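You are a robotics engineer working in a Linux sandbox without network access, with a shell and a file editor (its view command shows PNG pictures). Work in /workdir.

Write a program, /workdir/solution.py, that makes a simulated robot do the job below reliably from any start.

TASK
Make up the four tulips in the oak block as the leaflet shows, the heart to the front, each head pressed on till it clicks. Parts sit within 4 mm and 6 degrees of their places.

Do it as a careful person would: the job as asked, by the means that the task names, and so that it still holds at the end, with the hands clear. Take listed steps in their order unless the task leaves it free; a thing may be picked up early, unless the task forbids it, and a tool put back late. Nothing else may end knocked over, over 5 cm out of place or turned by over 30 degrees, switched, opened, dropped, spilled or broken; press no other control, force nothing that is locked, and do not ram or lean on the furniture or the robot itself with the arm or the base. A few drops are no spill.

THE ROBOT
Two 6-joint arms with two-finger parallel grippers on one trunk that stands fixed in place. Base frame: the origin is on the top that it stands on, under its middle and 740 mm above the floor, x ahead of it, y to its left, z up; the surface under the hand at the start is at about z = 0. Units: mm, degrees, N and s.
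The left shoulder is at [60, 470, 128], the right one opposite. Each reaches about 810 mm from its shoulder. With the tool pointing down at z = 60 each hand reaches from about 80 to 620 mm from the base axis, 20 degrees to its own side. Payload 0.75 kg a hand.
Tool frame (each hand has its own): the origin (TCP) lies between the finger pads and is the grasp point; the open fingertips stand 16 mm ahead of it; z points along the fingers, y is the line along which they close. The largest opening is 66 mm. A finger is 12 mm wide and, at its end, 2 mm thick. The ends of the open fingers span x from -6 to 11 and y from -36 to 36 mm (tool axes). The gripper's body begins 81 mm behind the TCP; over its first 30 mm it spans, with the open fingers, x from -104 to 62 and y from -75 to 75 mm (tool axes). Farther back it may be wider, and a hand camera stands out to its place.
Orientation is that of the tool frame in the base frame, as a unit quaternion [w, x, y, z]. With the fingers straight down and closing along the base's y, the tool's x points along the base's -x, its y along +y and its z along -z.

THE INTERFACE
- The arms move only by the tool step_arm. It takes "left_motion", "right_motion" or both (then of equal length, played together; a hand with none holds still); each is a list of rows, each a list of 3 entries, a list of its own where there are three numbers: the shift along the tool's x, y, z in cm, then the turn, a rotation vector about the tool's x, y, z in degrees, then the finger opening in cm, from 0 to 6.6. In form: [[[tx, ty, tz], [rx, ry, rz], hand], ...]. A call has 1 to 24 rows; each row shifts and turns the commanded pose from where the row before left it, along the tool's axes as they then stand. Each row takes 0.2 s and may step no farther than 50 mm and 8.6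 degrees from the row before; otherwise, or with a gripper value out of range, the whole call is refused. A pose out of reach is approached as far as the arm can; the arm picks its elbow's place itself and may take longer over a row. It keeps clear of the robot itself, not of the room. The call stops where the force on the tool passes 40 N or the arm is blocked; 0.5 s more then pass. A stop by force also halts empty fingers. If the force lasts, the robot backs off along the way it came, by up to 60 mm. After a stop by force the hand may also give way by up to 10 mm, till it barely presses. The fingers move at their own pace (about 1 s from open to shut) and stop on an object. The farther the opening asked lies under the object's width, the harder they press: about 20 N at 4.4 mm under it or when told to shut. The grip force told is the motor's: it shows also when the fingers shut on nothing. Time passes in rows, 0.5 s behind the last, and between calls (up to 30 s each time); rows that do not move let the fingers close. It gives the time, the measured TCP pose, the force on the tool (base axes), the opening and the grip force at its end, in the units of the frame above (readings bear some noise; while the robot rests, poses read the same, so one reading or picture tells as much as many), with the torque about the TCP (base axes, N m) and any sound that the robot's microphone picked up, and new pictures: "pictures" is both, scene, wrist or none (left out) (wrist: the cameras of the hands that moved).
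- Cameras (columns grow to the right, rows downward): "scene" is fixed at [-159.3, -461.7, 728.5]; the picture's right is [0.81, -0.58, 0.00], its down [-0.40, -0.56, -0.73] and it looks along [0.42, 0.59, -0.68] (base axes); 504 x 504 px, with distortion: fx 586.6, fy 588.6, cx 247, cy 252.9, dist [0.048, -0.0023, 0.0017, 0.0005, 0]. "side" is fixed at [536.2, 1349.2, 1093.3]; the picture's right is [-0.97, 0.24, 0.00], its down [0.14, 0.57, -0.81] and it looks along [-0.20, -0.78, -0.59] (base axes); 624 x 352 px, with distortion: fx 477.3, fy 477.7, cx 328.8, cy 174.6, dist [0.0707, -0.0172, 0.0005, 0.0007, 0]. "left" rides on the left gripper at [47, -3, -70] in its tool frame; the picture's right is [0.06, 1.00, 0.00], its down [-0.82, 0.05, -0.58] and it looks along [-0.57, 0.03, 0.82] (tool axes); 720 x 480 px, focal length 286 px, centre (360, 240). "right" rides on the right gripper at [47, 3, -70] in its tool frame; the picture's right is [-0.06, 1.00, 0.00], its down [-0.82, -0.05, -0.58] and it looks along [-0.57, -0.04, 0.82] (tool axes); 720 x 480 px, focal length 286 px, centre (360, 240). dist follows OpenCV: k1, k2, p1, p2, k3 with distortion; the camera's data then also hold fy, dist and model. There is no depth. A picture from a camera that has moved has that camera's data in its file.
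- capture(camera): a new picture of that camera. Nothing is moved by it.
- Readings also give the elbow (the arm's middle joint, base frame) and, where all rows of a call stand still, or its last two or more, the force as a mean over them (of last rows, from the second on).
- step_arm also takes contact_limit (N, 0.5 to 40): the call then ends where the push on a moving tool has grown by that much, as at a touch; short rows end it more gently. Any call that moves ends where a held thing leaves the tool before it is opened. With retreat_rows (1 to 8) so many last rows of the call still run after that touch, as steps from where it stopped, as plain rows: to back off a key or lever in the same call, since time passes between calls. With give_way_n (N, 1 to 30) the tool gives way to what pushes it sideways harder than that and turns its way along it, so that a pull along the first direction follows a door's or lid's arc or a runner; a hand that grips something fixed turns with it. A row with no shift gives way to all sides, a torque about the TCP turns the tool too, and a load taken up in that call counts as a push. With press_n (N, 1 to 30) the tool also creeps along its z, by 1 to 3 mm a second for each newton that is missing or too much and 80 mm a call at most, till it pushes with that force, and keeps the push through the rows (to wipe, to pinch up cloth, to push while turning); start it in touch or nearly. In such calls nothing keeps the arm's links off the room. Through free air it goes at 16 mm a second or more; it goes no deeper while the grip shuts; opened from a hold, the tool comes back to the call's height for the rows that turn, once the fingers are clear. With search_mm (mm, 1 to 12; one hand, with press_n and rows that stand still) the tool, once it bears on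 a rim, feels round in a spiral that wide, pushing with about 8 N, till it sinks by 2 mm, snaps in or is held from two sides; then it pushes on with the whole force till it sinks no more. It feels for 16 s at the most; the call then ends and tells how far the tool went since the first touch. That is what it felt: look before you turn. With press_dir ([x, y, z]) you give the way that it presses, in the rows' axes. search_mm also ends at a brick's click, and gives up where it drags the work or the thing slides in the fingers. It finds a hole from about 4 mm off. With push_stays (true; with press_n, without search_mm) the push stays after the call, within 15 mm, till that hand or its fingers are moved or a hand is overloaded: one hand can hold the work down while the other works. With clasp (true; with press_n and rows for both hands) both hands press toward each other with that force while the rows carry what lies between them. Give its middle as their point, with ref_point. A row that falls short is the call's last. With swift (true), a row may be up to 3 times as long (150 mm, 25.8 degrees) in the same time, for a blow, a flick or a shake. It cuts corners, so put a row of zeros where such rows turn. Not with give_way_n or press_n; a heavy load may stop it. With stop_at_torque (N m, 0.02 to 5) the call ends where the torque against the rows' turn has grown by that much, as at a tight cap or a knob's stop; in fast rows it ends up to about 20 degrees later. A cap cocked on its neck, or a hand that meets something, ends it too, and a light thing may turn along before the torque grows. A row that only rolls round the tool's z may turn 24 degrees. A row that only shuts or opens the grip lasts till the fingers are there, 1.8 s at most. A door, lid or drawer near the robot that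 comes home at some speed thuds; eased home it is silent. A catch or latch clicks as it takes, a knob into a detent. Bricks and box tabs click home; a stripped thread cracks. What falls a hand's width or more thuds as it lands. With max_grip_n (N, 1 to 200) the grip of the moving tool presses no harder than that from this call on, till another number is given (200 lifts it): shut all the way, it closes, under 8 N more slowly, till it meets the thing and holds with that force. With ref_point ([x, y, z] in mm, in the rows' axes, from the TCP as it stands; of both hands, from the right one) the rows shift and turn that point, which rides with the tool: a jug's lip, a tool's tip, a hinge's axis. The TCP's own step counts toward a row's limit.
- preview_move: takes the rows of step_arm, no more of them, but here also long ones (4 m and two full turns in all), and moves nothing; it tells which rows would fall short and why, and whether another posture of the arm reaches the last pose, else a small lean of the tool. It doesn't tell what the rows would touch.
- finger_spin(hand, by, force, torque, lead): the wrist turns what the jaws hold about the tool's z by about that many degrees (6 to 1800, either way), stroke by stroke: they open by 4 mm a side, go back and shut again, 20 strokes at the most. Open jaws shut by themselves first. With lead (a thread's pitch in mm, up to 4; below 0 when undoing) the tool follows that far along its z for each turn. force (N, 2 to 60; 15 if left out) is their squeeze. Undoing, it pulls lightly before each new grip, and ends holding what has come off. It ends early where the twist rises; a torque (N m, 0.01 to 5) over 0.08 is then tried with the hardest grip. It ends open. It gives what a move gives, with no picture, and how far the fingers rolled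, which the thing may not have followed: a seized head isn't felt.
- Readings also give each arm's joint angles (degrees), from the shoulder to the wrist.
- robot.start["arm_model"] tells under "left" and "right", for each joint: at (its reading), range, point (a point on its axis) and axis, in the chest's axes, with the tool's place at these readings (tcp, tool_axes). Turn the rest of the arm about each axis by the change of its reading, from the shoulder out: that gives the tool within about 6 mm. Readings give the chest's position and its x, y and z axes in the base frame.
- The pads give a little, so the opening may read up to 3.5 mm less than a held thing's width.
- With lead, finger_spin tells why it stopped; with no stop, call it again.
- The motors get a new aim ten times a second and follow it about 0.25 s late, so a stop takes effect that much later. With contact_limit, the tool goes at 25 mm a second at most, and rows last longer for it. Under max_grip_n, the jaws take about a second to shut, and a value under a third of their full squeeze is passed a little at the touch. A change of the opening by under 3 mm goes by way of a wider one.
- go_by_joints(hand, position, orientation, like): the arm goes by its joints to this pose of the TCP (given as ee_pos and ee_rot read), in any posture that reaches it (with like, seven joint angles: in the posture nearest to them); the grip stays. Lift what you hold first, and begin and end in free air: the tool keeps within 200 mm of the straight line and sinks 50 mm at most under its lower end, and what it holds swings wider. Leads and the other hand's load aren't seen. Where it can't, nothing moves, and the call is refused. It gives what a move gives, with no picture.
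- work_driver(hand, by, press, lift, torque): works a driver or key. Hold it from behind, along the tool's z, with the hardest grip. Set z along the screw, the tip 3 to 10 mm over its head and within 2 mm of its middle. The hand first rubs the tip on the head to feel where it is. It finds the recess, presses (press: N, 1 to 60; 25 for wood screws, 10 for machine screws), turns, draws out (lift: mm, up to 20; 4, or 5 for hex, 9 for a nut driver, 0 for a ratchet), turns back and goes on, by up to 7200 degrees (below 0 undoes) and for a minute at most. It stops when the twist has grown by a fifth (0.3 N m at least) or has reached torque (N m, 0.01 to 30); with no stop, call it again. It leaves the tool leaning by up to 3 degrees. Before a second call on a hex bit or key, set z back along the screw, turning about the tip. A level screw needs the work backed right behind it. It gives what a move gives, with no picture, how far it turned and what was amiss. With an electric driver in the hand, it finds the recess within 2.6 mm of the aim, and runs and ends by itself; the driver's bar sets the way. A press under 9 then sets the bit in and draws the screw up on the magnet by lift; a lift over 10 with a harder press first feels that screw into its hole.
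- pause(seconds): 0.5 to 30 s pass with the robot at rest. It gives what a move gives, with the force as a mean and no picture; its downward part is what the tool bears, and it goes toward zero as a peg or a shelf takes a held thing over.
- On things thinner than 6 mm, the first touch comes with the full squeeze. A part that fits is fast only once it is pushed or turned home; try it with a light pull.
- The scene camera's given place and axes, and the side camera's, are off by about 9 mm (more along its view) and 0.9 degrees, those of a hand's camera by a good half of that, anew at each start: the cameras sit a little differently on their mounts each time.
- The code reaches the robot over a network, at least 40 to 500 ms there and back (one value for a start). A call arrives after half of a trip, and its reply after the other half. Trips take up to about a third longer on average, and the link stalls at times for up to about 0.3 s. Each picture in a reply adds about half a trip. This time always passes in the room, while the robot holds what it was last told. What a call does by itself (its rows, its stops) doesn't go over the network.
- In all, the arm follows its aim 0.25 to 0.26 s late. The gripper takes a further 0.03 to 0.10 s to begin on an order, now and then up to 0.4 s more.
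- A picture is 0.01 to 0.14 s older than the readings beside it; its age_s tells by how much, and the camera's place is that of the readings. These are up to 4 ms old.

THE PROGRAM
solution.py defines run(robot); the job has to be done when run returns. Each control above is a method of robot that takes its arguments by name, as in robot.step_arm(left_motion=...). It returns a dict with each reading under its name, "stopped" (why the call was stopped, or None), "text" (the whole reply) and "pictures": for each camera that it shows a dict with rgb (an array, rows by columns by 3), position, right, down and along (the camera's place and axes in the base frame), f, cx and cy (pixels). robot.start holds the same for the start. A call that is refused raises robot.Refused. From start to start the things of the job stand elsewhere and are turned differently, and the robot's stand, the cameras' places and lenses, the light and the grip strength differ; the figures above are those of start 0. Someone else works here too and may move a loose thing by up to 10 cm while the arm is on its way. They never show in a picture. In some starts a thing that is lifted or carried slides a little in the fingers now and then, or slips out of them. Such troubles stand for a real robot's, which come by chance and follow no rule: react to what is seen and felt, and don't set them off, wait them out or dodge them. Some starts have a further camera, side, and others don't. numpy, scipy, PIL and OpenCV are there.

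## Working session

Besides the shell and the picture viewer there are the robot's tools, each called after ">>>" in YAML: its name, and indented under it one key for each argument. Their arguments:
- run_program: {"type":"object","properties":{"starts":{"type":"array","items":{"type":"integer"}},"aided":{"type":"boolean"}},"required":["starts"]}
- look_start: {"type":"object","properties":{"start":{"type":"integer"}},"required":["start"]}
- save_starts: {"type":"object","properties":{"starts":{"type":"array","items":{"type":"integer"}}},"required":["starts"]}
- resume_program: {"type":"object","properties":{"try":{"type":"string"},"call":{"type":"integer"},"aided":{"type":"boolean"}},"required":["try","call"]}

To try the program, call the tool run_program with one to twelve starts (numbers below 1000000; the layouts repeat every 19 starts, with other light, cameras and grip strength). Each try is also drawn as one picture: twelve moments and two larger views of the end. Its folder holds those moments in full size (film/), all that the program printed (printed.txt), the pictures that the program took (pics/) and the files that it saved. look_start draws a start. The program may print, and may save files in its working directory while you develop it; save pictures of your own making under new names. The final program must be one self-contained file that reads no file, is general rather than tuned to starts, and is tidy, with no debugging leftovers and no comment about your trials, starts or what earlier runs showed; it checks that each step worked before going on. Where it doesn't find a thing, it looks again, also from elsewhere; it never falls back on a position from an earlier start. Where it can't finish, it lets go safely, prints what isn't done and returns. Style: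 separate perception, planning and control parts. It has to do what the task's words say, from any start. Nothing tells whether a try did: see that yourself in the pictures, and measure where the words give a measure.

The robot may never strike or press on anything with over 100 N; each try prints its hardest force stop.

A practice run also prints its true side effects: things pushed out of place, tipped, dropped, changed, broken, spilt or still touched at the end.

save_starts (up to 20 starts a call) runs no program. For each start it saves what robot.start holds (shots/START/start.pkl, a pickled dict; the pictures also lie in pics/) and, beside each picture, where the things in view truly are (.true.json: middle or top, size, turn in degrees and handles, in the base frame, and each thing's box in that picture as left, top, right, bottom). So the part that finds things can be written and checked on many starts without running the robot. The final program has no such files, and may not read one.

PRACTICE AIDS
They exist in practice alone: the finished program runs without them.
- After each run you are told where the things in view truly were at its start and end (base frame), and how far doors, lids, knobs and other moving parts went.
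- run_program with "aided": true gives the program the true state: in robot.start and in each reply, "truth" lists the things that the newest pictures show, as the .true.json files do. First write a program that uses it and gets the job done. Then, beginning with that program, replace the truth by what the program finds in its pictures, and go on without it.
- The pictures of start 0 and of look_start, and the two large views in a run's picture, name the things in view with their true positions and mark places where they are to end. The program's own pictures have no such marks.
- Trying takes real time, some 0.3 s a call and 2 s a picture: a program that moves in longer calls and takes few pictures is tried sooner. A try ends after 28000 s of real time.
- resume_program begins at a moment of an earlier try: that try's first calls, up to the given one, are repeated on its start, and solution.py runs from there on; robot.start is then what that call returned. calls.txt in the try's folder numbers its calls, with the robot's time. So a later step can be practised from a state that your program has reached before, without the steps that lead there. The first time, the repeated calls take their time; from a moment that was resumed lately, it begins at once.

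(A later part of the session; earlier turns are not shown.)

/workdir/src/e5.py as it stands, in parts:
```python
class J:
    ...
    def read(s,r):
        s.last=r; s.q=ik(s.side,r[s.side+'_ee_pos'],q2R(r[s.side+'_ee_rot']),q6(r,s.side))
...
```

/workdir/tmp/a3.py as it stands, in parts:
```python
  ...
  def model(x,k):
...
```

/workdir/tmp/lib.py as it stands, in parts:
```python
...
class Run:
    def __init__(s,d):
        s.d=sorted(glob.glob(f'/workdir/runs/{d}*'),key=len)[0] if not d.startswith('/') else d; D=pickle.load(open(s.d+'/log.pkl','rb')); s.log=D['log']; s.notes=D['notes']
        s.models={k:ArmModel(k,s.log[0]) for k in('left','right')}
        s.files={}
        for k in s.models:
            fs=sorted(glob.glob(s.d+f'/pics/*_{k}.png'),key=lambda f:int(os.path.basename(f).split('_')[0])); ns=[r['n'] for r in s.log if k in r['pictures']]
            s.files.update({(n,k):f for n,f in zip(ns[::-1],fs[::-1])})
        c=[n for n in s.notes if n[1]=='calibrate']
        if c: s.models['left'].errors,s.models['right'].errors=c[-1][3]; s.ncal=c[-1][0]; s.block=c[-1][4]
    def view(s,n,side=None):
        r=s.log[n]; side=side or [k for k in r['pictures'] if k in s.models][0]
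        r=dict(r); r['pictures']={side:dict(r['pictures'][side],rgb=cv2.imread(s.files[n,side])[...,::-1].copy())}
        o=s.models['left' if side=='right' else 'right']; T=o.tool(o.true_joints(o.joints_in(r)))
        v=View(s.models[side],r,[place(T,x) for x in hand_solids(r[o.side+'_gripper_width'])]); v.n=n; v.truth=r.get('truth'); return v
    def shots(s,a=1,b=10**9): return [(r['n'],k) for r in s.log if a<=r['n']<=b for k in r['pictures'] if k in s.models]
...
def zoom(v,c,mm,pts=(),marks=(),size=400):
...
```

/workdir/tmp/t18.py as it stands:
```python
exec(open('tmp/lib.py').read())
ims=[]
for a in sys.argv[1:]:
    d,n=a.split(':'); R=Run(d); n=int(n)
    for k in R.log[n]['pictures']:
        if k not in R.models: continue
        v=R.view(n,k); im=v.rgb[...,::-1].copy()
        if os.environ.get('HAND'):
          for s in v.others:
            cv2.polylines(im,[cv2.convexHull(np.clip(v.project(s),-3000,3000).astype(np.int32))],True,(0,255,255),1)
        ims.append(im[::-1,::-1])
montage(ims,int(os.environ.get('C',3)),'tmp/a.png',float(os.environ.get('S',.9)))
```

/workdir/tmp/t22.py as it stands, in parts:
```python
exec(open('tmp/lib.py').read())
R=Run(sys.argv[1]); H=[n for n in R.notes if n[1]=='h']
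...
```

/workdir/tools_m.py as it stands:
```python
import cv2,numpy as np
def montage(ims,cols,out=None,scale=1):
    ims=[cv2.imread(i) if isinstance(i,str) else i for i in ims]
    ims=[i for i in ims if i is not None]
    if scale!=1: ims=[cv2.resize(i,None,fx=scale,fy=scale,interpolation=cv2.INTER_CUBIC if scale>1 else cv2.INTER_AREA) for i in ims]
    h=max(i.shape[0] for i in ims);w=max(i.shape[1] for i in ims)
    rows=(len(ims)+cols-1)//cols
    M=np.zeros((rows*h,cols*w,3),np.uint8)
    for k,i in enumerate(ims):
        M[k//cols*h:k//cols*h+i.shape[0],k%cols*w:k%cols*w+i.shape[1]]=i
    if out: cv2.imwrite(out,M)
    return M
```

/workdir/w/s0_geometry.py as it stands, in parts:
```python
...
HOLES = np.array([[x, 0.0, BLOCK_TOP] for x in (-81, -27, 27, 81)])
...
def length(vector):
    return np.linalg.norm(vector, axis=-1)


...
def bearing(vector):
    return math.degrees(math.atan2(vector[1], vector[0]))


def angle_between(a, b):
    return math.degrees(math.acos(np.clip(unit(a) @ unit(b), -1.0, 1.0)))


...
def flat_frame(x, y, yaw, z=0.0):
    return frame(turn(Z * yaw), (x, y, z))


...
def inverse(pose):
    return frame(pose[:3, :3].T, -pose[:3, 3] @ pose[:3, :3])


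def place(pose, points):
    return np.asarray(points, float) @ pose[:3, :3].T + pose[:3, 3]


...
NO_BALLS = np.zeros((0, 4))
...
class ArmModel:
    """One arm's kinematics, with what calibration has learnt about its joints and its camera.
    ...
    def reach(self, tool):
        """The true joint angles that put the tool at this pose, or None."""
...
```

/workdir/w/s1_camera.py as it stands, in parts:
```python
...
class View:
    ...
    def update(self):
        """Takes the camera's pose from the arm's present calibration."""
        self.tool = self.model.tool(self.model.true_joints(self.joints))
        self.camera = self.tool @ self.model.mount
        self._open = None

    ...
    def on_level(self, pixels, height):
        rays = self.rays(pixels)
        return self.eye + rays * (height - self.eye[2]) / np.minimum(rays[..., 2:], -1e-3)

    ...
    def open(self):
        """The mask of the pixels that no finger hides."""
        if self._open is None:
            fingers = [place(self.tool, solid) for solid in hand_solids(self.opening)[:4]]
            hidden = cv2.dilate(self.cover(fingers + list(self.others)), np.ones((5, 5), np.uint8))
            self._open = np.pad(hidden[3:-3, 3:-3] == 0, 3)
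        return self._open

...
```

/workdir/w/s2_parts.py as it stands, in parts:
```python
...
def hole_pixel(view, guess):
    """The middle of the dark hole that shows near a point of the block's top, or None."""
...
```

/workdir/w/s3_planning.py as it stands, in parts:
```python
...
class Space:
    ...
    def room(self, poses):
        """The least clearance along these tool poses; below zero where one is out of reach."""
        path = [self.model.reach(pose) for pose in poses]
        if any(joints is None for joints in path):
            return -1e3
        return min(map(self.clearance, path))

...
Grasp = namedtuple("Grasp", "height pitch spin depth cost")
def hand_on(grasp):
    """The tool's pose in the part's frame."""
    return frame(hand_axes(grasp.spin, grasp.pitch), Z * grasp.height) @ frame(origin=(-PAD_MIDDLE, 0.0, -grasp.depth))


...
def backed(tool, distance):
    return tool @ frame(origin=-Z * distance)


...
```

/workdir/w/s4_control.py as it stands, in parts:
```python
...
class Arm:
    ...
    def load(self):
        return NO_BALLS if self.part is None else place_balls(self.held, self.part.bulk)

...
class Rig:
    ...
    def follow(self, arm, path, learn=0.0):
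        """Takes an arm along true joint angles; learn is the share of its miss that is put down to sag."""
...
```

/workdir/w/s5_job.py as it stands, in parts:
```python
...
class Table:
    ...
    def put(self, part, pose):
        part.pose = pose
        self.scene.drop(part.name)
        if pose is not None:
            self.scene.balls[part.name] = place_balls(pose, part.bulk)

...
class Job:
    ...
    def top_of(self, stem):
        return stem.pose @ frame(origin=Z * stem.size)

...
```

>>> run_program:
  starts: [2,4,5,9,12]
  aided: true

```text
start 2: the program ran to its end; ended at 320 s after 115 calls; force stops 0; side effects: none; picture: runs/015_start2/film.png
truly, at the start (base frame, mm): oak block middle [358.0, 13.0, 22.0], turned -71.0 degrees; short stem middle [254.0, 223.0, 21.0], turned -109.0 degrees; tulip leaf middle [414.0, -188.0, 17.0], turned -96.0 degrees; longest stem middle [281.0, 298.0, 21.0], turned -109.0 degrees; tulip leaf middle [434.0, -245.0, 51.0], turned -91.0 degrees; long stem middle [294.0, 336.0, 21.0], turned -109.0 degrees; tulip leaf middle [500.0, -180.0, 51.0], turned -91.0 degrees; shortest stem middle [268.0, 260.0, 21.0], turned -109.0 degrees; tulip leaf middle [499.0, -246.0, 51.0], turned -91.0 degrees; pink tulip head middle [288.0, -243.0, 39.0], turned 89.0 degrees; white tulip head middle [355.0, -177.0, 39.0], turned 89.0 degrees; yellow tulip head middle [289.0, -177.0, 39.0], turned 89.0 degrees; red tulip head middle [354.0, -243.0, 39.0], turned 89.0 degrees; peg board middle [388.0, -211.0, 13.0], turned -91.0 degrees; leaflet middle [595.0, 119.0, 133.0], turned -89.0 degrees; stem rest middle [272.0, 281.0, 12.0], turned -109.0 degrees
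truly, at the end (base frame, mm): oak block middle [358.0, 13.0, 22.0], turned -71.0 degrees; short stem middle [332.0, 90.0, 93.0], turned -76.0 degrees; tulip leaf middle [414.0, -188.0, 17.0], turned -96.0 degrees; longest stem middle [274.0, 322.0, 21.0], turned -109.0 degrees; tulip leaf middle [434.0, -245.0, 51.0], turned -91.0 degrees; long stem middle [294.0, 336.0, 21.0], turned -109.0 degrees; tulip leaf middle [500.0, -180.0, 51.0], turned -91.0 degrees; shortest stem middle [268.0, 260.0, 21.0], turned -109.0 degrees; tulip leaf middle [499.0, -246.0, 51.0], turned -91.0 degrees; pink tulip head middle [288.0, -243.0, 39.0], turned 89.0 degrees; white tulip head middle [355.0, -177.0, 39.0], turned 89.0 degrees; yellow tulip head middle [289.0, -177.0, 39.0], turned 89.0 degrees; red tulip head middle [354.0, -243.0, 39.0], turned 89.0 degrees; stem rest middle [272.0, 281.0, 12.0], turned -109.0 degrees; folded pink t-shirt middle [315.0, -470.0, 30.0], turned -89.0 degrees; folded pink t-shirt middle [323.0, -467.0, 10.0], turned -91.0 degrees

start 4: the program ran to its end; ended at 575 s after 243 calls; force stops 0; side effects: ts leaf0 is still touched; picture: runs/015_start4/film.png
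truly, at the start (base frame, mm): oak block middle [290.0, 61.0, 22.0], turned -81.0 degrees; short stem middle [268.0, 316.0, 21.0], turned -127.0 degrees; tulip leaf middle [445.0, -140.0, 16.0], turned -42.0 degrees; longest stem middle [317.0, 380.0, 21.0], turned -127.0 degrees; tulip leaf middle [445.0, -205.0, 51.0], turned -89.0 degrees; long stem middle [341.0, 412.0, 21.0], turned -127.0 degrees; tulip leaf middle [529.0, -112.0, 6.0], turned -161.0 degrees; shortest stem middle [292.0, 348.0, 21.0], turned -127.0 degrees; tulip leaf middle [511.0, -204.0, 51.0], turned -89.0 degrees; pink tulip head middle [300.0, -207.0, 39.0], turned 91.0 degrees; white tulip head middle [364.0, -140.0, 39.0], turned 91.0 degrees; yellow tulip head middle [298.0, -141.0, 39.0], turned 91.0 degrees; red tulip head middle [385.0, -207.0, 39.0], turned -135.0 degrees; peg board middle [398.0, -172.0, 13.0], turned -89.0 degrees; leaflet middle [591.0, 196.0, 133.0], turned -86.0 degrees; folded pink t-shirt middle [315.0, -420.0, 30.0], turned -89.0 degrees
truly, at the end (base frame, mm): oak block middle [290.0, 61.0, 22.0], turned -81.0 degrees; short stem middle [277.0, 140.0, 93.0], turned 156.0 degrees; tulip leaf middle [289.0, 140.0, 217.0], turned -79.0 degrees; longest stem middle [286.0, 87.0, 118.0], turned -62.0 degrees; tulip leaf middle [445.0, -205.0, 51.0], turned -89.0 degrees; long stem middle [295.0, 34.0, 105.0], turned 128.0 degrees; tulip leaf middle [529.0, -112.0, 6.0], turned -161.0 degrees; shortest stem middle [304.0, -20.0, 80.0], turned -75.0 degrees; tulip leaf middle [511.0, -204.0, 51.0], turned -89.0 degrees; pink tulip head middle [300.0, -207.0, 39.0], turned 91.0 degrees; white tulip head middle [364.0, -140.0, 39.0], turned 91.0 degrees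; yellow tulip head middle [298.0, -141.0, 39.0], turned 91.0 degrees; red tulip head middle [385.0, -207.0, 39.0], turned -135.0 degrees; stem rest middle [302.0, 365.0, 12.0], turned -127.0 degrees; leaflet middle [591.0, 196.0, 133.0], turned -86.0 degrees; peg board middle [398.0, -172.0, 13.0], turned -89.0 degrees

start 5: the program ran to its end; ended at 472 s after 212 calls; force stops 0; side effects: ts stem2 is still touched; picture: runs/015_start5/film.png
truly, at the start (base frame, mm): oak block middle [363.0, 60.0, 22.0], turned -105.0 degrees; short stem middle [355.0, 259.0, 21.0], turned -83.0 degrees; tulip leaf middle [414.0, -195.0, 51.0], turned -108.0 degrees; longest stem middle [345.0, 338.0, 21.0], turned -83.0 degrees; tulip leaf middle [385.0, -283.0, 12.0], turned -13.0 degrees; long stem middle [340.0, 378.0, 21.0], turned -83.0 degrees; tulip leaf middle [476.0, -216.0, 51.0], turned -108.0 degrees; shortest stem middle [350.0, 299.0, 21.0], turned -83.0 degrees; tulip leaf middle [456.0, -279.0, 51.0], turned -108.0 degrees; pink tulip head middle [255.0, -212.0, 39.0], turned 72.0 degrees; white tulip head middle [355.0, -183.0, 39.0], turned -47.0 degrees; yellow tulip head middle [276.0, -149.0, 39.0], turned 72.0 degrees; red tulip head middle [318.0, -248.0, 39.0], turned -39.0 degrees; peg board middle [360.0, -211.0, 13.0], turned -108.0 degrees; leaflet middle [610.0, 118.0, 133.0], turned -91.0 degrees; stem rest middle [345.0, 319.0, 12.0], turned -83.0 degrees
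truly, at the end (base frame, mm): oak block middle [363.0, 60.0, 22.0], turned -105.0 degrees; short stem middle [384.0, 138.0, 93.0], turned -55.0 degrees; tulip leaf middle [414.0, -195.0, 51.0], turned -108.0 degrees; longest stem middle [372.0, 84.0, 118.0], turned -45.0 degrees; tulip leaf middle [385.0, -283.0, 12.0], turned -13.0 degrees; long stem middle [357.0, 31.0, 155.0], turned -45.0 degrees; tulip leaf middle [476.0, -216.0, 51.0], turned -108.0 degrees; shortest stem middle [350.0, 298.0, 21.0], turned -83.0 degrees; tulip leaf middle [456.0, -279.0, 51.0], turned -108.0 degrees; pink tulip head middle [255.0, -212.0, 39.0], turned 72.0 degrees; white tulip head middle [355.0, -183.0, 39.0], turned -47.0 degrees; yellow tulip head middle [276.0, -149.0, 39.0], turned 72.0 degrees; red tulip head middle [318.0, -248.0, 39.0], turned -39.0 degrees; peg board middle [360.0, -211.0, 13.0], turned -108.0 degrees; leaflet middle [610.0, 118.0, 133.0], turned -91.0 degrees; stem rest middle [345.0, 318.0, 12.0], turned -83.0 degrees

start 9: the program ran to its end; ended at 233 s after 87 calls; force stops 0; side effects: ts stem0 is still touched; picture: runs/015_start9/film.png
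truly, at the start (base frame, mm): oak block middle [399.0, 71.0, 22.0], turned -104.0 degrees; short stem middle [270.0, 244.0, 21.0], turned -101.0 degrees; tulip leaf middle [350.0, -127.0, 51.0], turned -76.0 degrees; longest stem middle [285.0, 323.0, 21.0], turned -101.0 degrees; tulip leaf middle [378.0, -200.0, 14.0], turned 174.0 degrees; long stem middle [293.0, 362.0, 21.0], turned -101.0 degrees; tulip leaf middle [414.0, -111.0, 51.0], turned -76.0 degrees; shortest stem middle [277.0, 284.0, 21.0], turned -101.0 degrees; tulip leaf middle [431.0, -175.0, 51.0], turned -76.0 degrees; pink tulip head middle [226.0, -227.0, 39.0], turned 105.0 degrees; white tulip head middle [273.0, -146.0, 39.0], turned 105.0 degrees; yellow tulip head middle [222.0, -169.0, 39.0], turned -50.0 degrees; red tulip head middle [290.0, -210.0, 39.0], turned 105.0 degrees; peg board middle [313.0, -170.0, 13.0], turned -75.0 degrees; folded pink t-shirt middle [315.0, -420.0, 30.0], turned -89.0 degrees; stem rest middle [278.0, 305.0, 12.0], turned -101.0 degrees
truly, at the end (base frame, mm): oak block middle [399.0, 71.0, 22.0], turned -104.0 degrees; short stem middle [417.0, 151.0, 152.0], turned -44.0 degrees; tulip leaf middle [350.0, -127.0, 51.0], turned -76.0 degrees; longest stem middle [285.0, 323.0, 21.0], turned -101.0 degrees; tulip leaf middle [378.0, -200.0, 14.0], turned 174.0 degrees; long stem middle [293.0, 362.0, 21.0], turned -101.0 degrees; tulip leaf middle [414.0, -111.0, 51.0], turned -76.0 degrees; shortest stem middle [277.0, 284.0, 21.0], turned -101.0 degrees; tulip leaf middle [431.0, -175.0, 51.0], turned -76.0 degrees; pink tulip head middle [226.0, -227.0, 39.0], turned 105.0 degrees; white tulip head middle [273.0, -146.0, 39.0], turned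 105.0 degrees; yellow tulip head middle [222.0, -169.0, 39.0], turned -50.0 degrees; red tulip head middle [290.0, -210.0, 39.0], turned 105.0 degrees; leaflet middle [588.0, 164.0, 133.0], turned -91.0 degrees; stem rest middle [278.0, 304.0, 12.0], turned -101.0 degrees; folded pink t-shirt middle [315.0, -420.0, 30.0], turned -89.0 degrees

start 12: the program ran to its end; ended at 663 s after 259 calls; force stops 0; side effects: ts leaf2 is still touched; picture: runs/015_start12/film.png
truly, at the start (base frame, mm): oak block middle [309.0, 5.0, 22.0], turned -100.0 degrees; short stem middle [192.0, 180.0, 21.0], turned -73.0 degrees; tulip leaf middle [301.0, -238.0, 51.0], turned -72.0 degrees; longest stem middle [169.0, 256.0, 21.0], turned -73.0 degrees; tulip leaf middle [322.0, -300.0, 51.0], turned -72.0 degrees; long stem middle [158.0, 295.0, 21.0], turned -73.0 degrees; tulip leaf middle [363.0, -217.0, 51.0], turned -72.0 degrees; shortest stem middle [181.0, 218.0, 21.0], turned -73.0 degrees; tulip leaf middle [384.0, -279.0, 51.0], turned -72.0 degrees; pink tulip head middle [184.0, -346.0, 39.0], turned 109.0 degrees; white tulip head middle [225.0, -262.0, 39.0], turned 109.0 degrees; yellow tulip head middle [163.0, -283.0, 39.0], turned 109.0 degrees; red tulip head middle [248.0, -305.0, 39.0], turned -68.0 degrees; leaflet middle [561.0, 67.0, 133.0], turned -87.0 degrees; stem rest middle [172.0, 237.0, 12.0], turned -73.0 degrees; peg board middle [267.0, -283.0, 13.0], turned -71.0 degrees
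truly, at the end (base frame, mm): oak block middle [309.0, 5.0, 22.0], turned -100.0 degrees; short stem middle [323.0, 84.0, 93.0], turned 177.0 degrees; tulip leaf middle [301.0, -238.0, 51.0], turned -72.0 degrees; longest stem middle [314.0, 32.0, 118.0], turned -92.0 degrees; tulip leaf middle [322.0, -301.0, 51.0], turned -72.0 degrees; long stem middle [304.0, -22.0, 105.0], turned -85.0 degrees; tulip leaf middle [362.0, -217.0, 96.0], turned -72.0 degrees; shortest stem middle [295.0, -75.0, 80.0], turned -93.0 degrees; tulip leaf middle [385.0, -280.0, 51.0], turned -72.0 degrees; pink tulip head middle [184.0, -346.0, 39.0], turned 108.0 degrees; white tulip head middle [225.0, -262.0, 39.0], turned 108.0 degrees; yellow tulip head middle [163.0, -283.0, 39.0], turned 108.0 degrees; red tulip head middle [248.0, -305.0, 39.0], turned -68.0 degrees; peg board middle [267.0, -283.0, 13.0], turned -72.0 degrees; stem rest middle [172.0, 236.0, 12.0], turned -73.0 degrees; folded pink t-shirt middle [273.0, -517.0, 10.0], turned -91.0 degrees
```

```bash
cd /workdir; for s in 2 4 5 9 12; do echo == $s; grep -E "TROUBLE|CRASH|grasp|again|gripped|truth|unseen|CHECK" runs/015_start$s/notes.txt | cut -c1-110; done
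```

```text
== 2
74 t219 CHECKPOINT survey
74 t219 grasp 161 mm stem [22, 61, -160, 13, 3.67] -1.45
78 t232 again 0.82 [-0.41  0.15  0.15] T[173.6 249.1  21.7] z[ 0.95 -0.33 -0.02] x[0.12 0.3  0.95] T[174.  248
83 t242 gripped 4.60 [ 0.16 -0.55  0.58]
102 t286 truth 102 short stem [332.00, 90.00, 93.00] yaw -76.00 tilt 0 [12.00, 173.00]
102 t286 CHECKPOINT stem 0
102 t286 grasp 211 mm stem [38, 56, -160, 8, 0.50] 3.43
107 t303 again 0.86 [ 0.11 -0.22 -0.08] T[176.1 332.2  20.9] z[ 0.95 -0.32 -0.01] x[0.11 0.3  0.95] T[176.  33
111 t310 gripped 4.80 [ 0.14  0.15 -0.27]
114 t318 TROUBLE the left arm was stopped: stopped in row 8 (left hand): the held thing left the tool; the com
== 4
71 t189 CHECKPOINT survey
71 t189 grasp 161 mm stem [22, 61, -40, 13, 3.67] -1.82
75 t201 again 0.99 [ 0.3  -0.64 -0.22] T[212.  362.4  19.8] z[ 0.78 -0.62  0.  ] x[ 0.39  0.49 -0.78] T[211.7 
80 t210 gripped 4.80 [-0.64 -0.57 -0.01]
99 t250 truth 99 short stem [277.00, 140.00, 93.00] yaw 156.00 tilt 0 [12.00, 173.00]
99 t250 CHECKPOINT stem 0
99 t250 grasp 211 mm stem [38, 56, -40, 8, 0.50] 3.41
104 t265 again 0.95 [-0.86 -1.92 -0.15] T[240.8 439.2  20.3] z[ 0.79 -0.62 -0.02] x[ 0.37  0.5  -0.78] T[241.7
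108 t272 gripped 4.90 [0.75 0.21 0.42]
134 t328 truth 134 longest stem [286.00, 87.00, 118.00] yaw -62.00 tilt 0 [12.00, 223.00]
134 t328 CHECKPOINT stem 1
134 t328 grasp 186 mm stem [26, 56, -40, 8, 1.50] 2.41
140 t352 again 0.98 [-1.09 -1.73 -0.04] T[275.1 463.2  20.4] z[ 0.79 -0.62 -0.  ] x[ 0.38  0.49 -0.78] T[276.1
145 t361 gripped 4.90 [ 0.64 -0.42  0.03]
165 t404 truth 165 long stem [295.00, 34.00, 105.00] yaw 128.00 tilt 0 [12.00, 198.00]
165 t404 CHECKPOINT stem 2
165 t404 grasp 136 mm stem [46, 56, -40, 8, 0.17] 3.74
170 t421 again 0.96 [-0.68 -1.95 -0.31] T[245.6 384.8  19.9] z[ 0.79 -0.61 -0.  ] x[ 0.38  0.49 -0.78] T[246.3
175 t429 gripped 4.70 [-0.27  0.56 -0.45]
208 t501 truth 208 shortest stem [304.00, -20.00, 80.00] yaw -75.00 tilt 0 [12.00, 148.00]
208 t501 CHECKPOINT stem 3
208 t501 grasp leaf 1 [11, 51, 10, 12, 2.20] -1.12
215 t525 again 0.89 [ 0.4   0.31 -0.07] T[ 417.3 -174.9   18. ] z[0.63 0.72 0.3 ] x[ 0.27  0.17 -0.95] T[ 416.
222 t537 gripped 13.10 [0.   0.27 0.7 ]
230 t560 unseen None
231 t561 unseen None
237 t570 unseen None
238 t570 unseen None
239 t571 unseen None
240 t572 unseen None
241 t573 unseen None
242 t574 unseen None
242 t574 TROUBLE the leaf 1 could not be lined up
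== 5
72 t193 CHECKPOINT survey
72 t193 grasp 161 mm stem [22, 61, 170, 13, 3.67] -1.81
76 t206 again 0.94 [-0.27  0.54  0.06] T[271.2 251.5  20.8] z[0.99 0.15 0.01] x[ 0.02 -0.14  0.99] T[271.5 250
81 t214 gripped 4.80 [0.12 0.03 0.5 ]
133 t302 truth 133 short stem [384.00, 138.00, 93.00] yaw -55.00 tilt 0 [12.00, 173.00]
133 t302 CHECKPOINT stem 0
133 t302 grasp 211 mm stem [38, 56, 170, 8, 0.50] 3.42
138 t318 again 0.99 [ 0.35  0.32 -0.16] T[235.4 326.9  20.6] z[0.99 0.15 0.01] x[ 0.02 -0.15  0.99] T[235.  32
143 t327 gripped 5.00 [-0.02 -0.6   0.17]
183 t403 truth 183 longest stem [372.00, 84.00, 118.00] yaw -45.00 tilt 2 [12.00, 223.00]
183 t403 CHECKPOINT stem 1
183 t403 grasp 186 mm stem [26, 56, 170, 8, 1.50] 2.42
189 t425 again 0.96 [ 0.25  0.49 -0.11] T[242.  368.1  20.9] z[0.99 0.15 0.  ] x[ 0.02 -0.15  0.99] T[241.7 36
194 t433 gripped 4.70 [ 0.14  0.71 -0.13]
203 t464 unseen None
204 t464 unseen None
205 t465 unseen None
206 t466 unseen None
207 t467 unseen None
208 t468 unseen None
209 t469 unseen None
210 t470 unseen None
211 t471 unseen None
211 t471 TROUBLE the 186 mm stem could not be lined up
== 9
74 t201 CHECKPOINT survey
74 t201 grasp 161 mm stem [22, 61, -170, 13, 3.67] -1.51
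78 t214 again 0.81 [ 0.29  0.1  -0.08] T[197.  259.1  19.7] z[ 0.98 -0.19 -0.  ] x[0.04 0.18 0.98] T[196.7 259
82 t221 gripped 4.60 [0.21 0.11 0.48]
86 t232 TROUBLE there is no place to watch from
== 12
98 t277 CHECKPOINT survey
98 t277 grasp 161 mm stem [22, 61, 160, 13, 3.67] -2.40
102 t292 again 0.94 [-0.8   0.36  0.19] T[111.7 158.5  19.9] z[0.96 0.29 0.01] x[ 0.08 -0.28  0.96] T[112.5 15
106 t299 gripped 4.80 [-0.17 -0.59 -0.32]
125 t342 truth 125 short stem [323.00, 84.00, 93.00] yaw 177.00 tilt 0 [12.00, 173.00]
125 t342 CHECKPOINT stem 0
125 t342 grasp 211 mm stem [38, 56, 160, 8, 0.50] 3.33
131 t361 again 0.93 [-0.29 -1.4   0.37] T[ 64.9 226.   19.4] z[0.96 0.3  0.01] x[ 0.08 -0.28  0.96] T[ 65.2 22
136 t369 gripped 4.80 [0.23 0.22 0.25]
162 t426 truth 162 longest stem [314.00, 31.00, 118.00] yaw -92.00 tilt 0 [12.00, 223.00]
162 t426 CHECKPOINT stem 1
162 t426 grasp 186 mm stem [22, 56, 170, 8, 1.83] 1.81
168 t445 again 0.97 [-0.74 -1.1   0.29] T[ 65.1 268.3  19.6] z[0.96 0.29 0.01] x[ 0.08 -0.28  0.96] T[ 65.8 26
172 t452 gripped 4.70 [-0.05 -0.66  0.01]
195 t503 truth 195 long stem [304.00, -22.00, 105.00] yaw -85.00 tilt 0 [12.00, 198.00]
195 t503 CHECKPOINT stem 2
195 t503 grasp 136 mm stem [46, 56, 160, 8, 0.17] 3.66
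201 t528 again 0.98 [ 0.04 -1.64  0.28] T[112.9 198.5  20.5] z[ 0.95  0.3  -0.01] x[ 0.09 -0.28  0.96] T[112.9
205 t535 gripped 4.90 [-0.46 -0.53  0.59]
241 t612 truth 241 shortest stem [295.00, -75.00, 80.00] yaw -93.00 tilt 0 [12.00, 148.00]
241 t612 CHECKPOINT stem 3
241 t612 grasp leaf 1 [9, 45, -120, 12, 2.47] -0.49
250 t647 again 0.83 [-0.19 -0.29  0.95] T[ 347.3 -218.3   13.1] z[0.04 0.02 1.  ] x[ 0.95  0.31 -0.05] T[ 347.
256 t657 gripped 13.40 [-0.01  0.2   0.52]
258 t662 TROUBLE there is no room to fit the leaf 1
```

```bash
cd /workdir; awk '$1>=80 && $1<=99' runs/015_start4/notes.txt | cut -c1-100; echo; awk '$1>=85 && $1<=133' runs/015_start5/notes.txt | grep -v settle | cut -c1-100; tail -5 runs/015_start2/notes.txt | cut -c1-400
```

```text
80 t210 gripped 4.80 [-0.64 -0.57 -0.01]
82 t215 way 2.91 -130.00 [  29.27   21.69  110.03   61.31   78.4  -131.53]
84 t222 watch 100.00 [ 60.04  32.03  71.13  30.93  50.29 -54.39]
87 t230 held 0.75 [-0.33 -0.12 -2.56] [ 0.3   2.01 -0.42] T[282.  138.9  60.5] z[-0.02 -0.03  1.  ] 
87 t230 off [ 0.13  1.59 16.4 ] 1.92 T[281.8 137.3  44.1] z[0. 0. 1.] x[1. 0. 0.]
87 t230 settle [ 0.13  1.59 12.4 ]
88 t232 settle [-0.34 -0.9   1.02]
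89 t234 settle [ 0.01 -0.6  -0.2 ]
90 t236 settle [ 0.4  -0.1   0.02]
91 t236 held 0.71 [0.08 0.07 0.12] [ 0.55 -0.02 -0.03] T[282.1 137.2  48. ] z[ 0.01 -0.    1.  ] x[-
91 t236 off [ 0.26 -0.05  3.97] 0.71 T[281.9 137.2  44. ] z[0. 0. 1.] x[1. 0. 0.]
92 t238 lower 1.00 [-0.02 -0.05  1.75] [-4.7  2.1  0.3] 0
93 t240 lower -2.00 [ 0.02  0.08 -1.95] [-1.5  0.3 -1.6] 0
94 t242 lower -5.00 [-0.2   0.11 -4.76] [-2.   1.9 -0.5] 0
95 t244 lower -8.00 [-0.12 -0.   -7.07] [-0.2 -0.3  0. ] 0
96 t246 lower -11.00 [ -0.11   0.   -10.84] [ 2.4 -1.7 -0.4] 0
99 t250 truth 99 short stem [277.00, 140.00, 93.00] yaw 156.00 tilt 0 [12.00, 173.00]
99 t250 CHECKPOINT stem 0
99 t250 grasp 211 mm stem [38, 56, -40, 8, 0.50] 3.41

85 t225 watch 110.00 [ 40.11  44.84  47.84  46.75  73.35 -78.25]
88 t234 held 0.76 [-0.4  -0.14  0.2 ] [-1.13  0.41 -1.1 ] T[383.4 142.7  58.9] z[0.   0.01 1.  ] x[-
88 t234 off [-0.45 -0.71 15.09] 0.49 T[383.8 143.4  43.8] z[0. 0. 1.] x[1. 0. 0.]
90 t237 held 0.75 [-0.82 -0.06 -0.26] [-0.29 -0.02  0.12] T[384.4 143.3  49.2] z[-0. -0.  1.] x[-0.8
90 t237 off [0.97 0.22 5.1 ] 0.32 T[383.4 143.1  44.1] z[0. 0. 1.] x[1. 0. 0.]
92 t240 held 0.76 [-0.14  0.26  0.36] [1.78 0.03 0.88] T[383.7 143.5  48.5] z[ 0. -0.  1.] x[-0.86 -
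92 t240 off [0.17 0.57 4.27] 0.12 T[383.5 142.9  44.2] z[0. 0. 1.] x[1. 0. 0.]
93 t242 lower 1.00 [ 0.51 -0.66  2.26] [ 1.3 -3.7  0.3] 0
94 t243 lower -2.00 [ 0.37 -0.66  0.27] [-1.3  2.2  1.7] 0
95 t245 lower -5.00 [ 0.47 -0.77  0.26] [-2.   5.7  4.5] 0
98 t249 held 0.77 [0.45 0.09 0.43] [ 0.51 -0.01  0.39] T[383.8 142.1  51.9] z[-0.   -0.01  1.  ] x[-
98 t249 off [ 0.53 -0.97  7.89] 0.31 T[383.3 143.1  44.1] z[0. 0. 1.] x[1. 0. 0.]
100 t252 held 0.77 [-0.16 -0.33 -0.18] [-1.87  0.02 -0.98] T[383.3 142.6  48.9] z[-0. -0.  1.] x[-0.
100 t252 off [-0.09 -0.25  4.6 ] 0.18 T[383.4 142.8  44.3] z[0. 0. 1.] x[1. 0. 0.]
101 t254 lower 1.00 [ 0.2  -0.02  1.62] [-0.7 -0.6  0.5] 0
102 t255 lower -2.00 [ 0.25 -0.06 -0.84] [ 0.2 -0.8  0.7] 0
103 t257 lower -5.00 [ 0.32 -0.06 -1.07] [-1.8  6.2  1.9] 0
106 t261 held 0.80 [ 0.59 -0.14 -0.06] [-1.57  0.09 -0.75] T[382.7 141.7  52.2] z[ 0.01 -0.    1.  ]
106 t261 off [-0.98 -1.28  8.35] 0.36 T[383.7 143.   43.9] z[0. 0. 1.] x[1. 0. 0.]
109 t265 held 0.76 [ 0.28 -0.08  0.1 ] [-1.16 -0.03 -0.79] T[383.7 142.7  47.9] z[-0.01 -0.    1.  ]
109 t265 off [0.71 0.24 3.51] 0.37 T[383.  142.5  44.4] z[0. 0. 1.] x[1. 0. 0.]
112 t270 held 0.75 [-0.25  0.17  0.  ] [1.27 0.04 0.67] T[383.  142.4  48.8] z[-0.01 -0.    1.  ] x[
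112 t270 off [-0.29 -0.47  4.47] 0.36 T[383.3 142.8  44.3] z[0. 0. 1.] x[1. 0. 0.]
113 t272 lower 1.00 [0.05 0.61 0.49] [ 0.   0.1 -1.7] 0
114 t274 lower -2.00 [-0.01  0.44 -1.51] [-2.7  7.2  0.8] 0
115 t276 lower -5.00 [ 0.02  0.05 -1.75] [-2.5  3.2  2.3] 0
118 t279 held 0.76 [ 0.04  0.59 -0.08] [4.89 0.03 2.73] T[383.1 141.7  51.3] z[ 0.   -0.01  1.  ] x[
118 t279 off [-0.53 -1.31  7.31] 0.40 T[383.7 143.   44. ] z[0. 0. 1.] x[1. 0. 0.]
121 t284 held 0.71 [-1.52 -0.18 -0.68] [-1.43  0.02 -0.94] T[384.1 142.4  50.9] z[0.01 0.01 1.  ] x[
121 t284 off [ 0.54 -0.44  6.72] 0.89 T[383.5 142.8  44.2] z[0. 0. 1.] x[1. 0. 0.]
123 t286 held 0.70 [ 0.05  0.03 -0.05] [0.51 0.06 0.31] T[383.9 142.5  48.8] z[0.03 0.01 1.  ] x[-0.
123 t286 off [ 1.06 -0.18  4.48] 1.70 T[382.8 142.7  44.4] z[0. 0. 1.] x[1. 0. 0.]
125 t289 held 0.72 [1.27 0.09 0.82] [ 0.39 -0.    0.05] T[383.2 142.5  46.8] z[0.03 0.01 1.  ] x[-0.
125 t289 off [ 0.54 -0.22  2.55] 1.93 T[382.7 142.7  44.3] z[0. 0. 1.] x[1. 0. 0.]
126 t291 lower 1.00 [0.09 0.06 1.66] [-0.5  3.7  0. ] 0
127 t293 lower -2.00 [ 0.41 -1.03 -0.31] [ 0.3 -3.7  0.6] 0
128 t295 lower -5.00 [ 0.62  0.4  -1.81] [-1.4 -2.4  2.9] 0
133 t302 truth 133 short stem [384.00, 138.00, 93.00] yaw -55.00 tilt 0 [12.00, 173.00]
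133 t302 CHECKPOINT stem 0
133 t302 grasp 211 mm stem [38, 56, 170, 8, 0.50] 3.42
109 t308 settle [ 0.07  0.16 -0.27]
111 t310 gripped 4.80 [ 0.14  0.15 -0.27]
113 t316 way 0.13 -150.00 [  38.46   47.49   56.47   51.38   99.24 -113.86]
114 t318 TROUBLE the left arm was stopped: stopped in row 8 (left hand): the held thing left the tool; the commanded pose is now the measured one
115 t320 end cpu 14.13 wall 416.01
```

```bash
cd /workdir; HAND=1 C=2 S=0.9 python3 tmp/t18.py 015_start5:203 015_start4:230 015_start4:237
```

```text
(no output)
```

View /workdir/tmp/a.png

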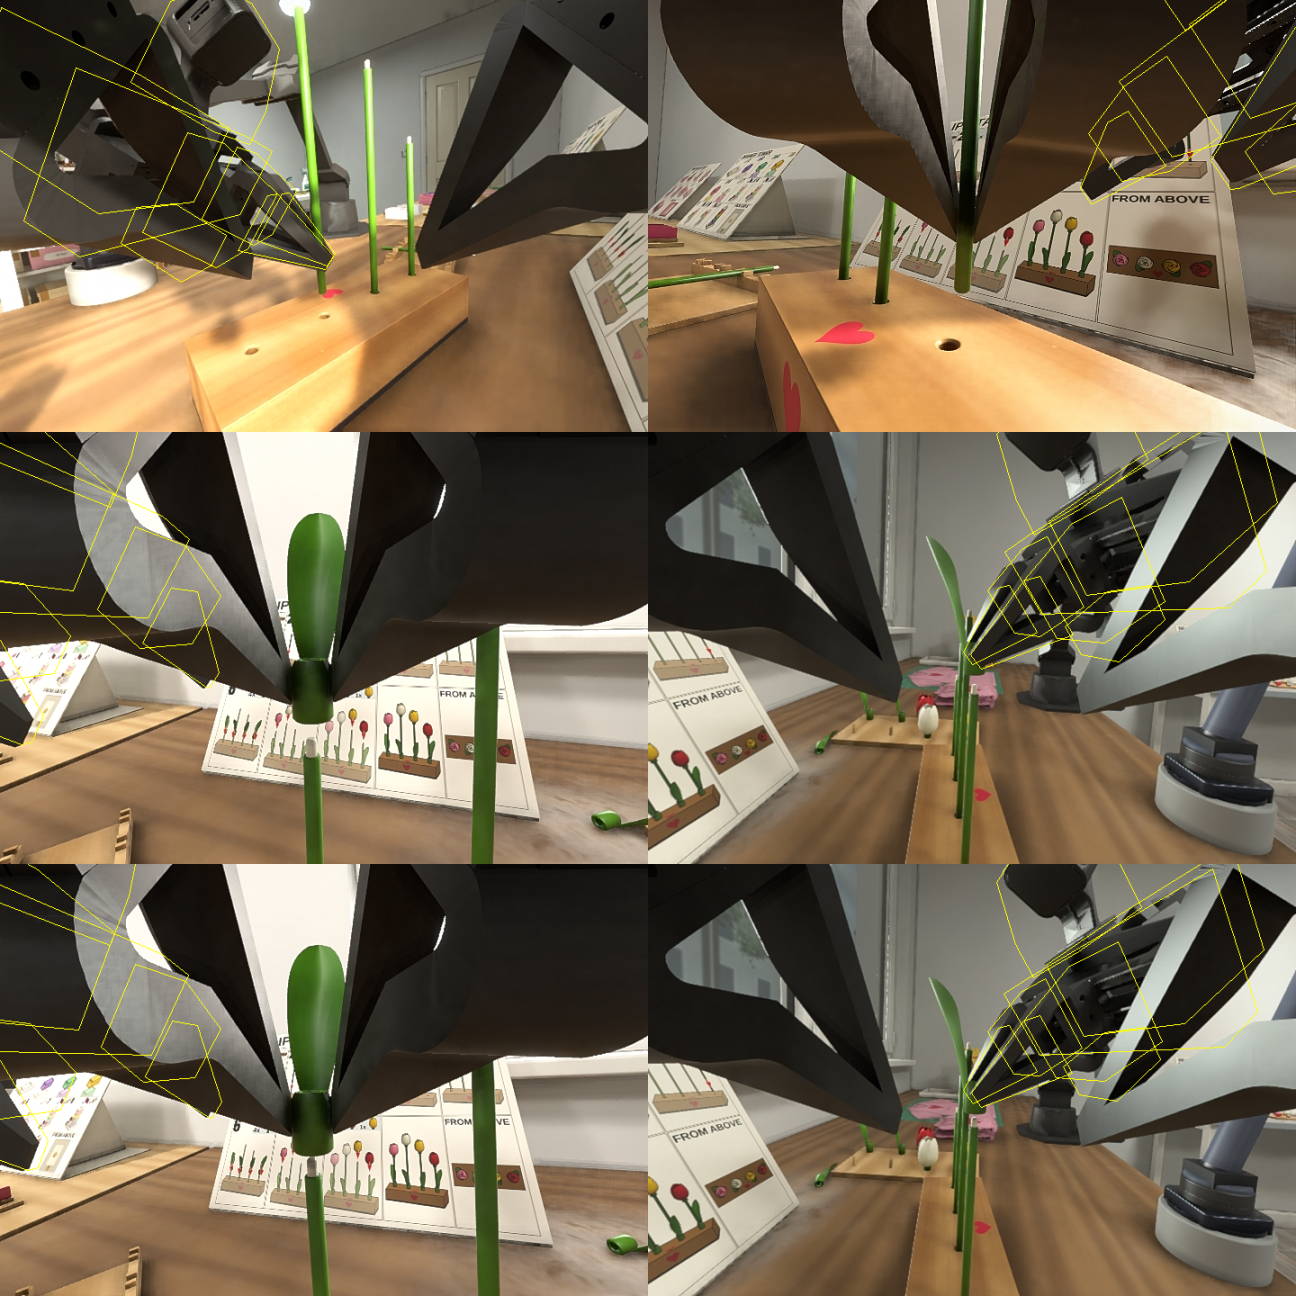

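```bash
cd /workdir; cat >> tmp/lib.py <<'EOF'
def load_job(run,n):
    class U(pickle.Unpickler):
        def persistent_load(s,k): return None if k=='@robot' else globals()[k]
    return U(open('/workdir/runs/%s/ck_%d.pkl'%(run,n),'rb')).load()
EOF
python3 - <<'EOF'
s=open('tmp/lib.py').read()
s=s.replace("s.log=D['log']; s.notes=D['notes']","s.log=[dict(pictures={},n=i) for i in range(D['log'][0]['n'])]+D['log']; s.notes=D['notes']")
s=s.replace("s.models={k:ArmModel(k,s.log[0]) for k in('left','right')}","""ms=[n for n in s.notes if n[1]=='models']
        if ms:
            s.models={}
            for d in ms[0][2]: m=ArmModel.__new__(ArmModel); m.__dict__.update(d); s.models[m.side]=m
        else: s.models={k:ArmModel(k,s.log[0]) for k in('left','right')}""")
open('tmp/lib.py','w').write(s)
EOF
cat > tmp/t23.py <<'EOF'
exec(open('tmp/lib.py').read())
job=load_job('015_start12',241); rig=job.rig; T=job.table; arm=rig.right
leaf=T.leaves[0]; g=Grasp(9,45,-120,12,0); arm.held=inverse(hand_on(g)); T.put(leaf,None)
stem=T.stems[0]; seat=job.top_of(stem)
space=rig.space(arm,leaf.width+10,NO_BALLS,other=NO_BALLS)
for spin in range(-180,180,10):
    poses=[seat@flat_frame(0,0,spin,gap)@inverse(arm.held) for gap in (14,0,-26,-60,-100,-128)]
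    r=[space.room([p]) for p in poses]
    if max(r)>-999: print(spin, round(bearing(poses[0][:3,2])), np.round(r,1), np.round([space.room([backed(p,40)]) for p in poses],1), arm.model.reach(poses[0]))
# sag statistics
rows=[]
for s in (2,4,5,9,12):
    R=Run('015_start%d'%s)
    for n in R.notes:
        if n[1]=='follow': rows.append((s,)+n[2:])
for side in('left','right'):
  m=R.models[side]
  for kind,f in (('travel',lambda r:r[6]==0.5 and r[7]>1),('slide',lambda r:r[6]==0.7),('nudge',lambda r:r[6]==0.5 and r[7]==1)):
    rr=[r for r in rows if r[1]==side and f(r)]
    if not rr: continue
    miss=np.array([r[3]-r[2] for r in rr]); tot=miss+np.array([r[5] for r in rr]); last=np.array([r[4] for r in rr])
    print(side,kind,len(rr),'miss sd',miss.std(0),'mean sag',tot.mean(0),'miss*dir',(miss*np.sign(last)).mean(0))
pickle.dump(rows,open('tmp/follow.pkl','wb'))
EOF
python3 tmp/t23.py
```

```text
-180 60 [ -6.2  -6.3  -6.2 -14.3 -13.9 -15. ] [  5.   -6.9  -8.  -10.2 -22.4 -21.4] [66.57 22.24 74.35 -7.41 38.83 10.44]
-170 70 [  2.4  -2.9  -7.7 -15.9 -31.7 -31.7] [  6.2   0.8   0.9  -7.7 -22.3 -22.6] [ 63.4   22.25  74.34   7.44  38.84 -10.48]
-160 80 [  8.1  -1.8 -20.2 -19.9 -40.3 -39.2] [  9.    9.    3.   -9.2 -21.7 -25.3] [ 60.34  23.48  72.4   20.53  42.71 -29.56]
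-150 90 [  1.7  -3.   -6.2 -15.8 -30.2 -30.2] [  6.2   0.2   0.2  -6.2 -22.1 -21.9] [ 57.57  25.94  68.47  29.91  49.51 -44.68]
-140 100 [ -6.9  -6.9  -6.8 -14.1 -14.2 -14.8] [  4.9  -7.   -8.4 -10.5 -22.1 -21. ] [ 55.23  29.64  62.38  35.86  58.22 -55.89]
-130 110 [ -5.4 -14.8 -14.7 -19.7 -19.9 -19. ] [  4.    0.6  -5.7  -6.5 -19.9 -22.3] [ 53.39  34.77  53.66  39.45  68.31 -63.93]
-120 120 [ -1.6 -11.5 -19.5 -19.6 -19.5 -20.1] [ 12.4   9.    2.7   0.6 -12.3 -13.3] [ 52.1   42.02  40.76  41.72  79.92 -69.  ]
-110 130 [-1000.  -1000.    -14.8   -14.4   -14.8   -14.5] [-1000.  -1000.     10.4     8.1    -0.2    -0.2] None
-100 140 [-1000.  -1000.  -1000.  -1000.  -1000.     -8.3] [-1000. -1000. -1000. -1000. -1000. -1000.] None
110 -10 [-1000.  -1000.  -1000.  -1000.  -1000.      4.3] [-1000. -1000. -1000. -1000. -1000. -1000.] None
120 0 [-1000.  -1000.      4.6     4.3     4.6     3.8] [-1000.  -1000.     21.9    15.2    14.7    15.6] None
130 10 [11.6  4.  -3.1 -3.3 -3.  -2.8] [32.2 28.8 21.9 15.2 14.7 15.6] [ 77.88  42.    40.79 -41.71  79.89  69.  ]
140 20 [ 8.  -1.9 -9.8 -9.5 -9.9 -8.7] [26.5 23.1 16.7 13.1  9.6  9.6] [ 76.58  34.76  53.68 -39.44  68.28  63.91]
150 30 [  2.7  -7.2 -15.2 -14.8 -15.2 -14.9] [19.6 16.2  9.9  7.6 -1.1 -1.1] [ 74.75  29.63  62.39 -35.85  58.21  55.87]
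160 40 [ -1.9 -11.8 -19.8 -20.  -19.8 -20.5] [ 11.8   8.4   2.1   0.2 -13.  -14.4] [ 72.4   25.93  68.48 -29.89  49.49  44.65]
170 50 [ -5.7 -14.2 -14.1 -19.1 -19.3 -18.5] [  3.4  -0.   -6.3  -6.8 -20.4 -22.2] [ 69.63  23.47  72.41 -20.51  42.69  29.53]
left travel 121 miss sd [1.73 0.64 0.48 0.75 0.44 1.55] mean sag [ 0.05 -0.06  0.12  0.09  0.06 -0.15] miss*dir [0.48 0.36 0.16 0.38 0.01 0.34]
left slide 65 miss sd [0.12 0.32 0.28 0.22 0.2  0.19] mean sag [ 0.12  0.12 -0.13  0.28  0.03 -0.31] miss*dir [ 0.01 -0.06 -0.07 -0.03 -0.02  0.03]
left nudge 84 miss sd [0.07 0.05 0.09 0.12 0.1  0.18] mean sag [ 0.11  0.22 -0.32  0.16  0.23 -0.31] miss*dir [-0.    0.   -0.03 -0.01  0.01 -0.03]
right travel 115 miss sd [0.44 0.65 0.56 0.43 0.28 0.4 ] mean sag [-0.03  0.31 -0.13 -0.14  0.11 -0.16] miss*dir [ 0.19  0.44  0.26  0.06 -0.01  0.04]
right slide 7 miss sd [0.08 0.37 0.19 0.14 0.16 0.13] mean sag [ 0.02  1.24 -0.17 -0.04  0.14 -0.16] miss*dir [ 0.   -0.35 -0.02  0.06  0.01 -0.02]
right nudge 11 miss sd [0.07 0.11 0.13 0.09 0.12 0.15] mean sag [ 0.05  1.25 -0.18 -0.1   0.17 -0.12] miss*dir [-0.04 -0.02  0.06  0.03 -0.   -0.01]
```

```bash
cd /workdir; cat > tmp/t24.py <<'EOF'
exec(open('tmp/lib.py').read())
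ims=[]
for d,n,k in [('015_start5',203,2),('015_start5',88,0),('015_start5',146+4,1),('015_start4',87,0),('015_start12',215,3),('015_start2',90,0)]:
    R=Run(d); n=min(m for m,s in R.shots(n) if len([x for x in R.log[m]['pictures'] if x in R.models])==2)
    for side in('left','right'):
        v=R.view(n,side); c=place(R.block,HOLES[k]); p=hole_pixel(v,c)
        ims.append(zoom(v,c,18,[] if p is None else [v.on_level(p,44)],size=230))
        print(d,n,side,round(90-angle_between(Z,v.eye-c)),round(length(v.eye-c)),p)
montage(ims,6,'tmp/a.png',1)
EOF
python3 tmp/t24.py
```

```text
015_start5 203 left 26 101 [383.3   96.03]
015_start5 203 right 29 195 None
015_start5 88 left 18 99 [373.84 115.08]
015_start5 88 right 28 246 [360.35 133.08]
015_start5 150 left 30 104 [376.26  71.41]
015_start5 150 right 29 248 [363.45 210.05]
015_start4 87 left 24 102 [348.64  69.66]
015_start4 87 right 39 161 [364.08 127.99]
015_start12 218 left 32 102 [371.1   54.02]
015_start12 218 right 40 198 [362.52 121.31]
015_start2 90 left 23 97 [361.48  79.99]
015_start2 90 right 39 195 [365.93 129.22]
```

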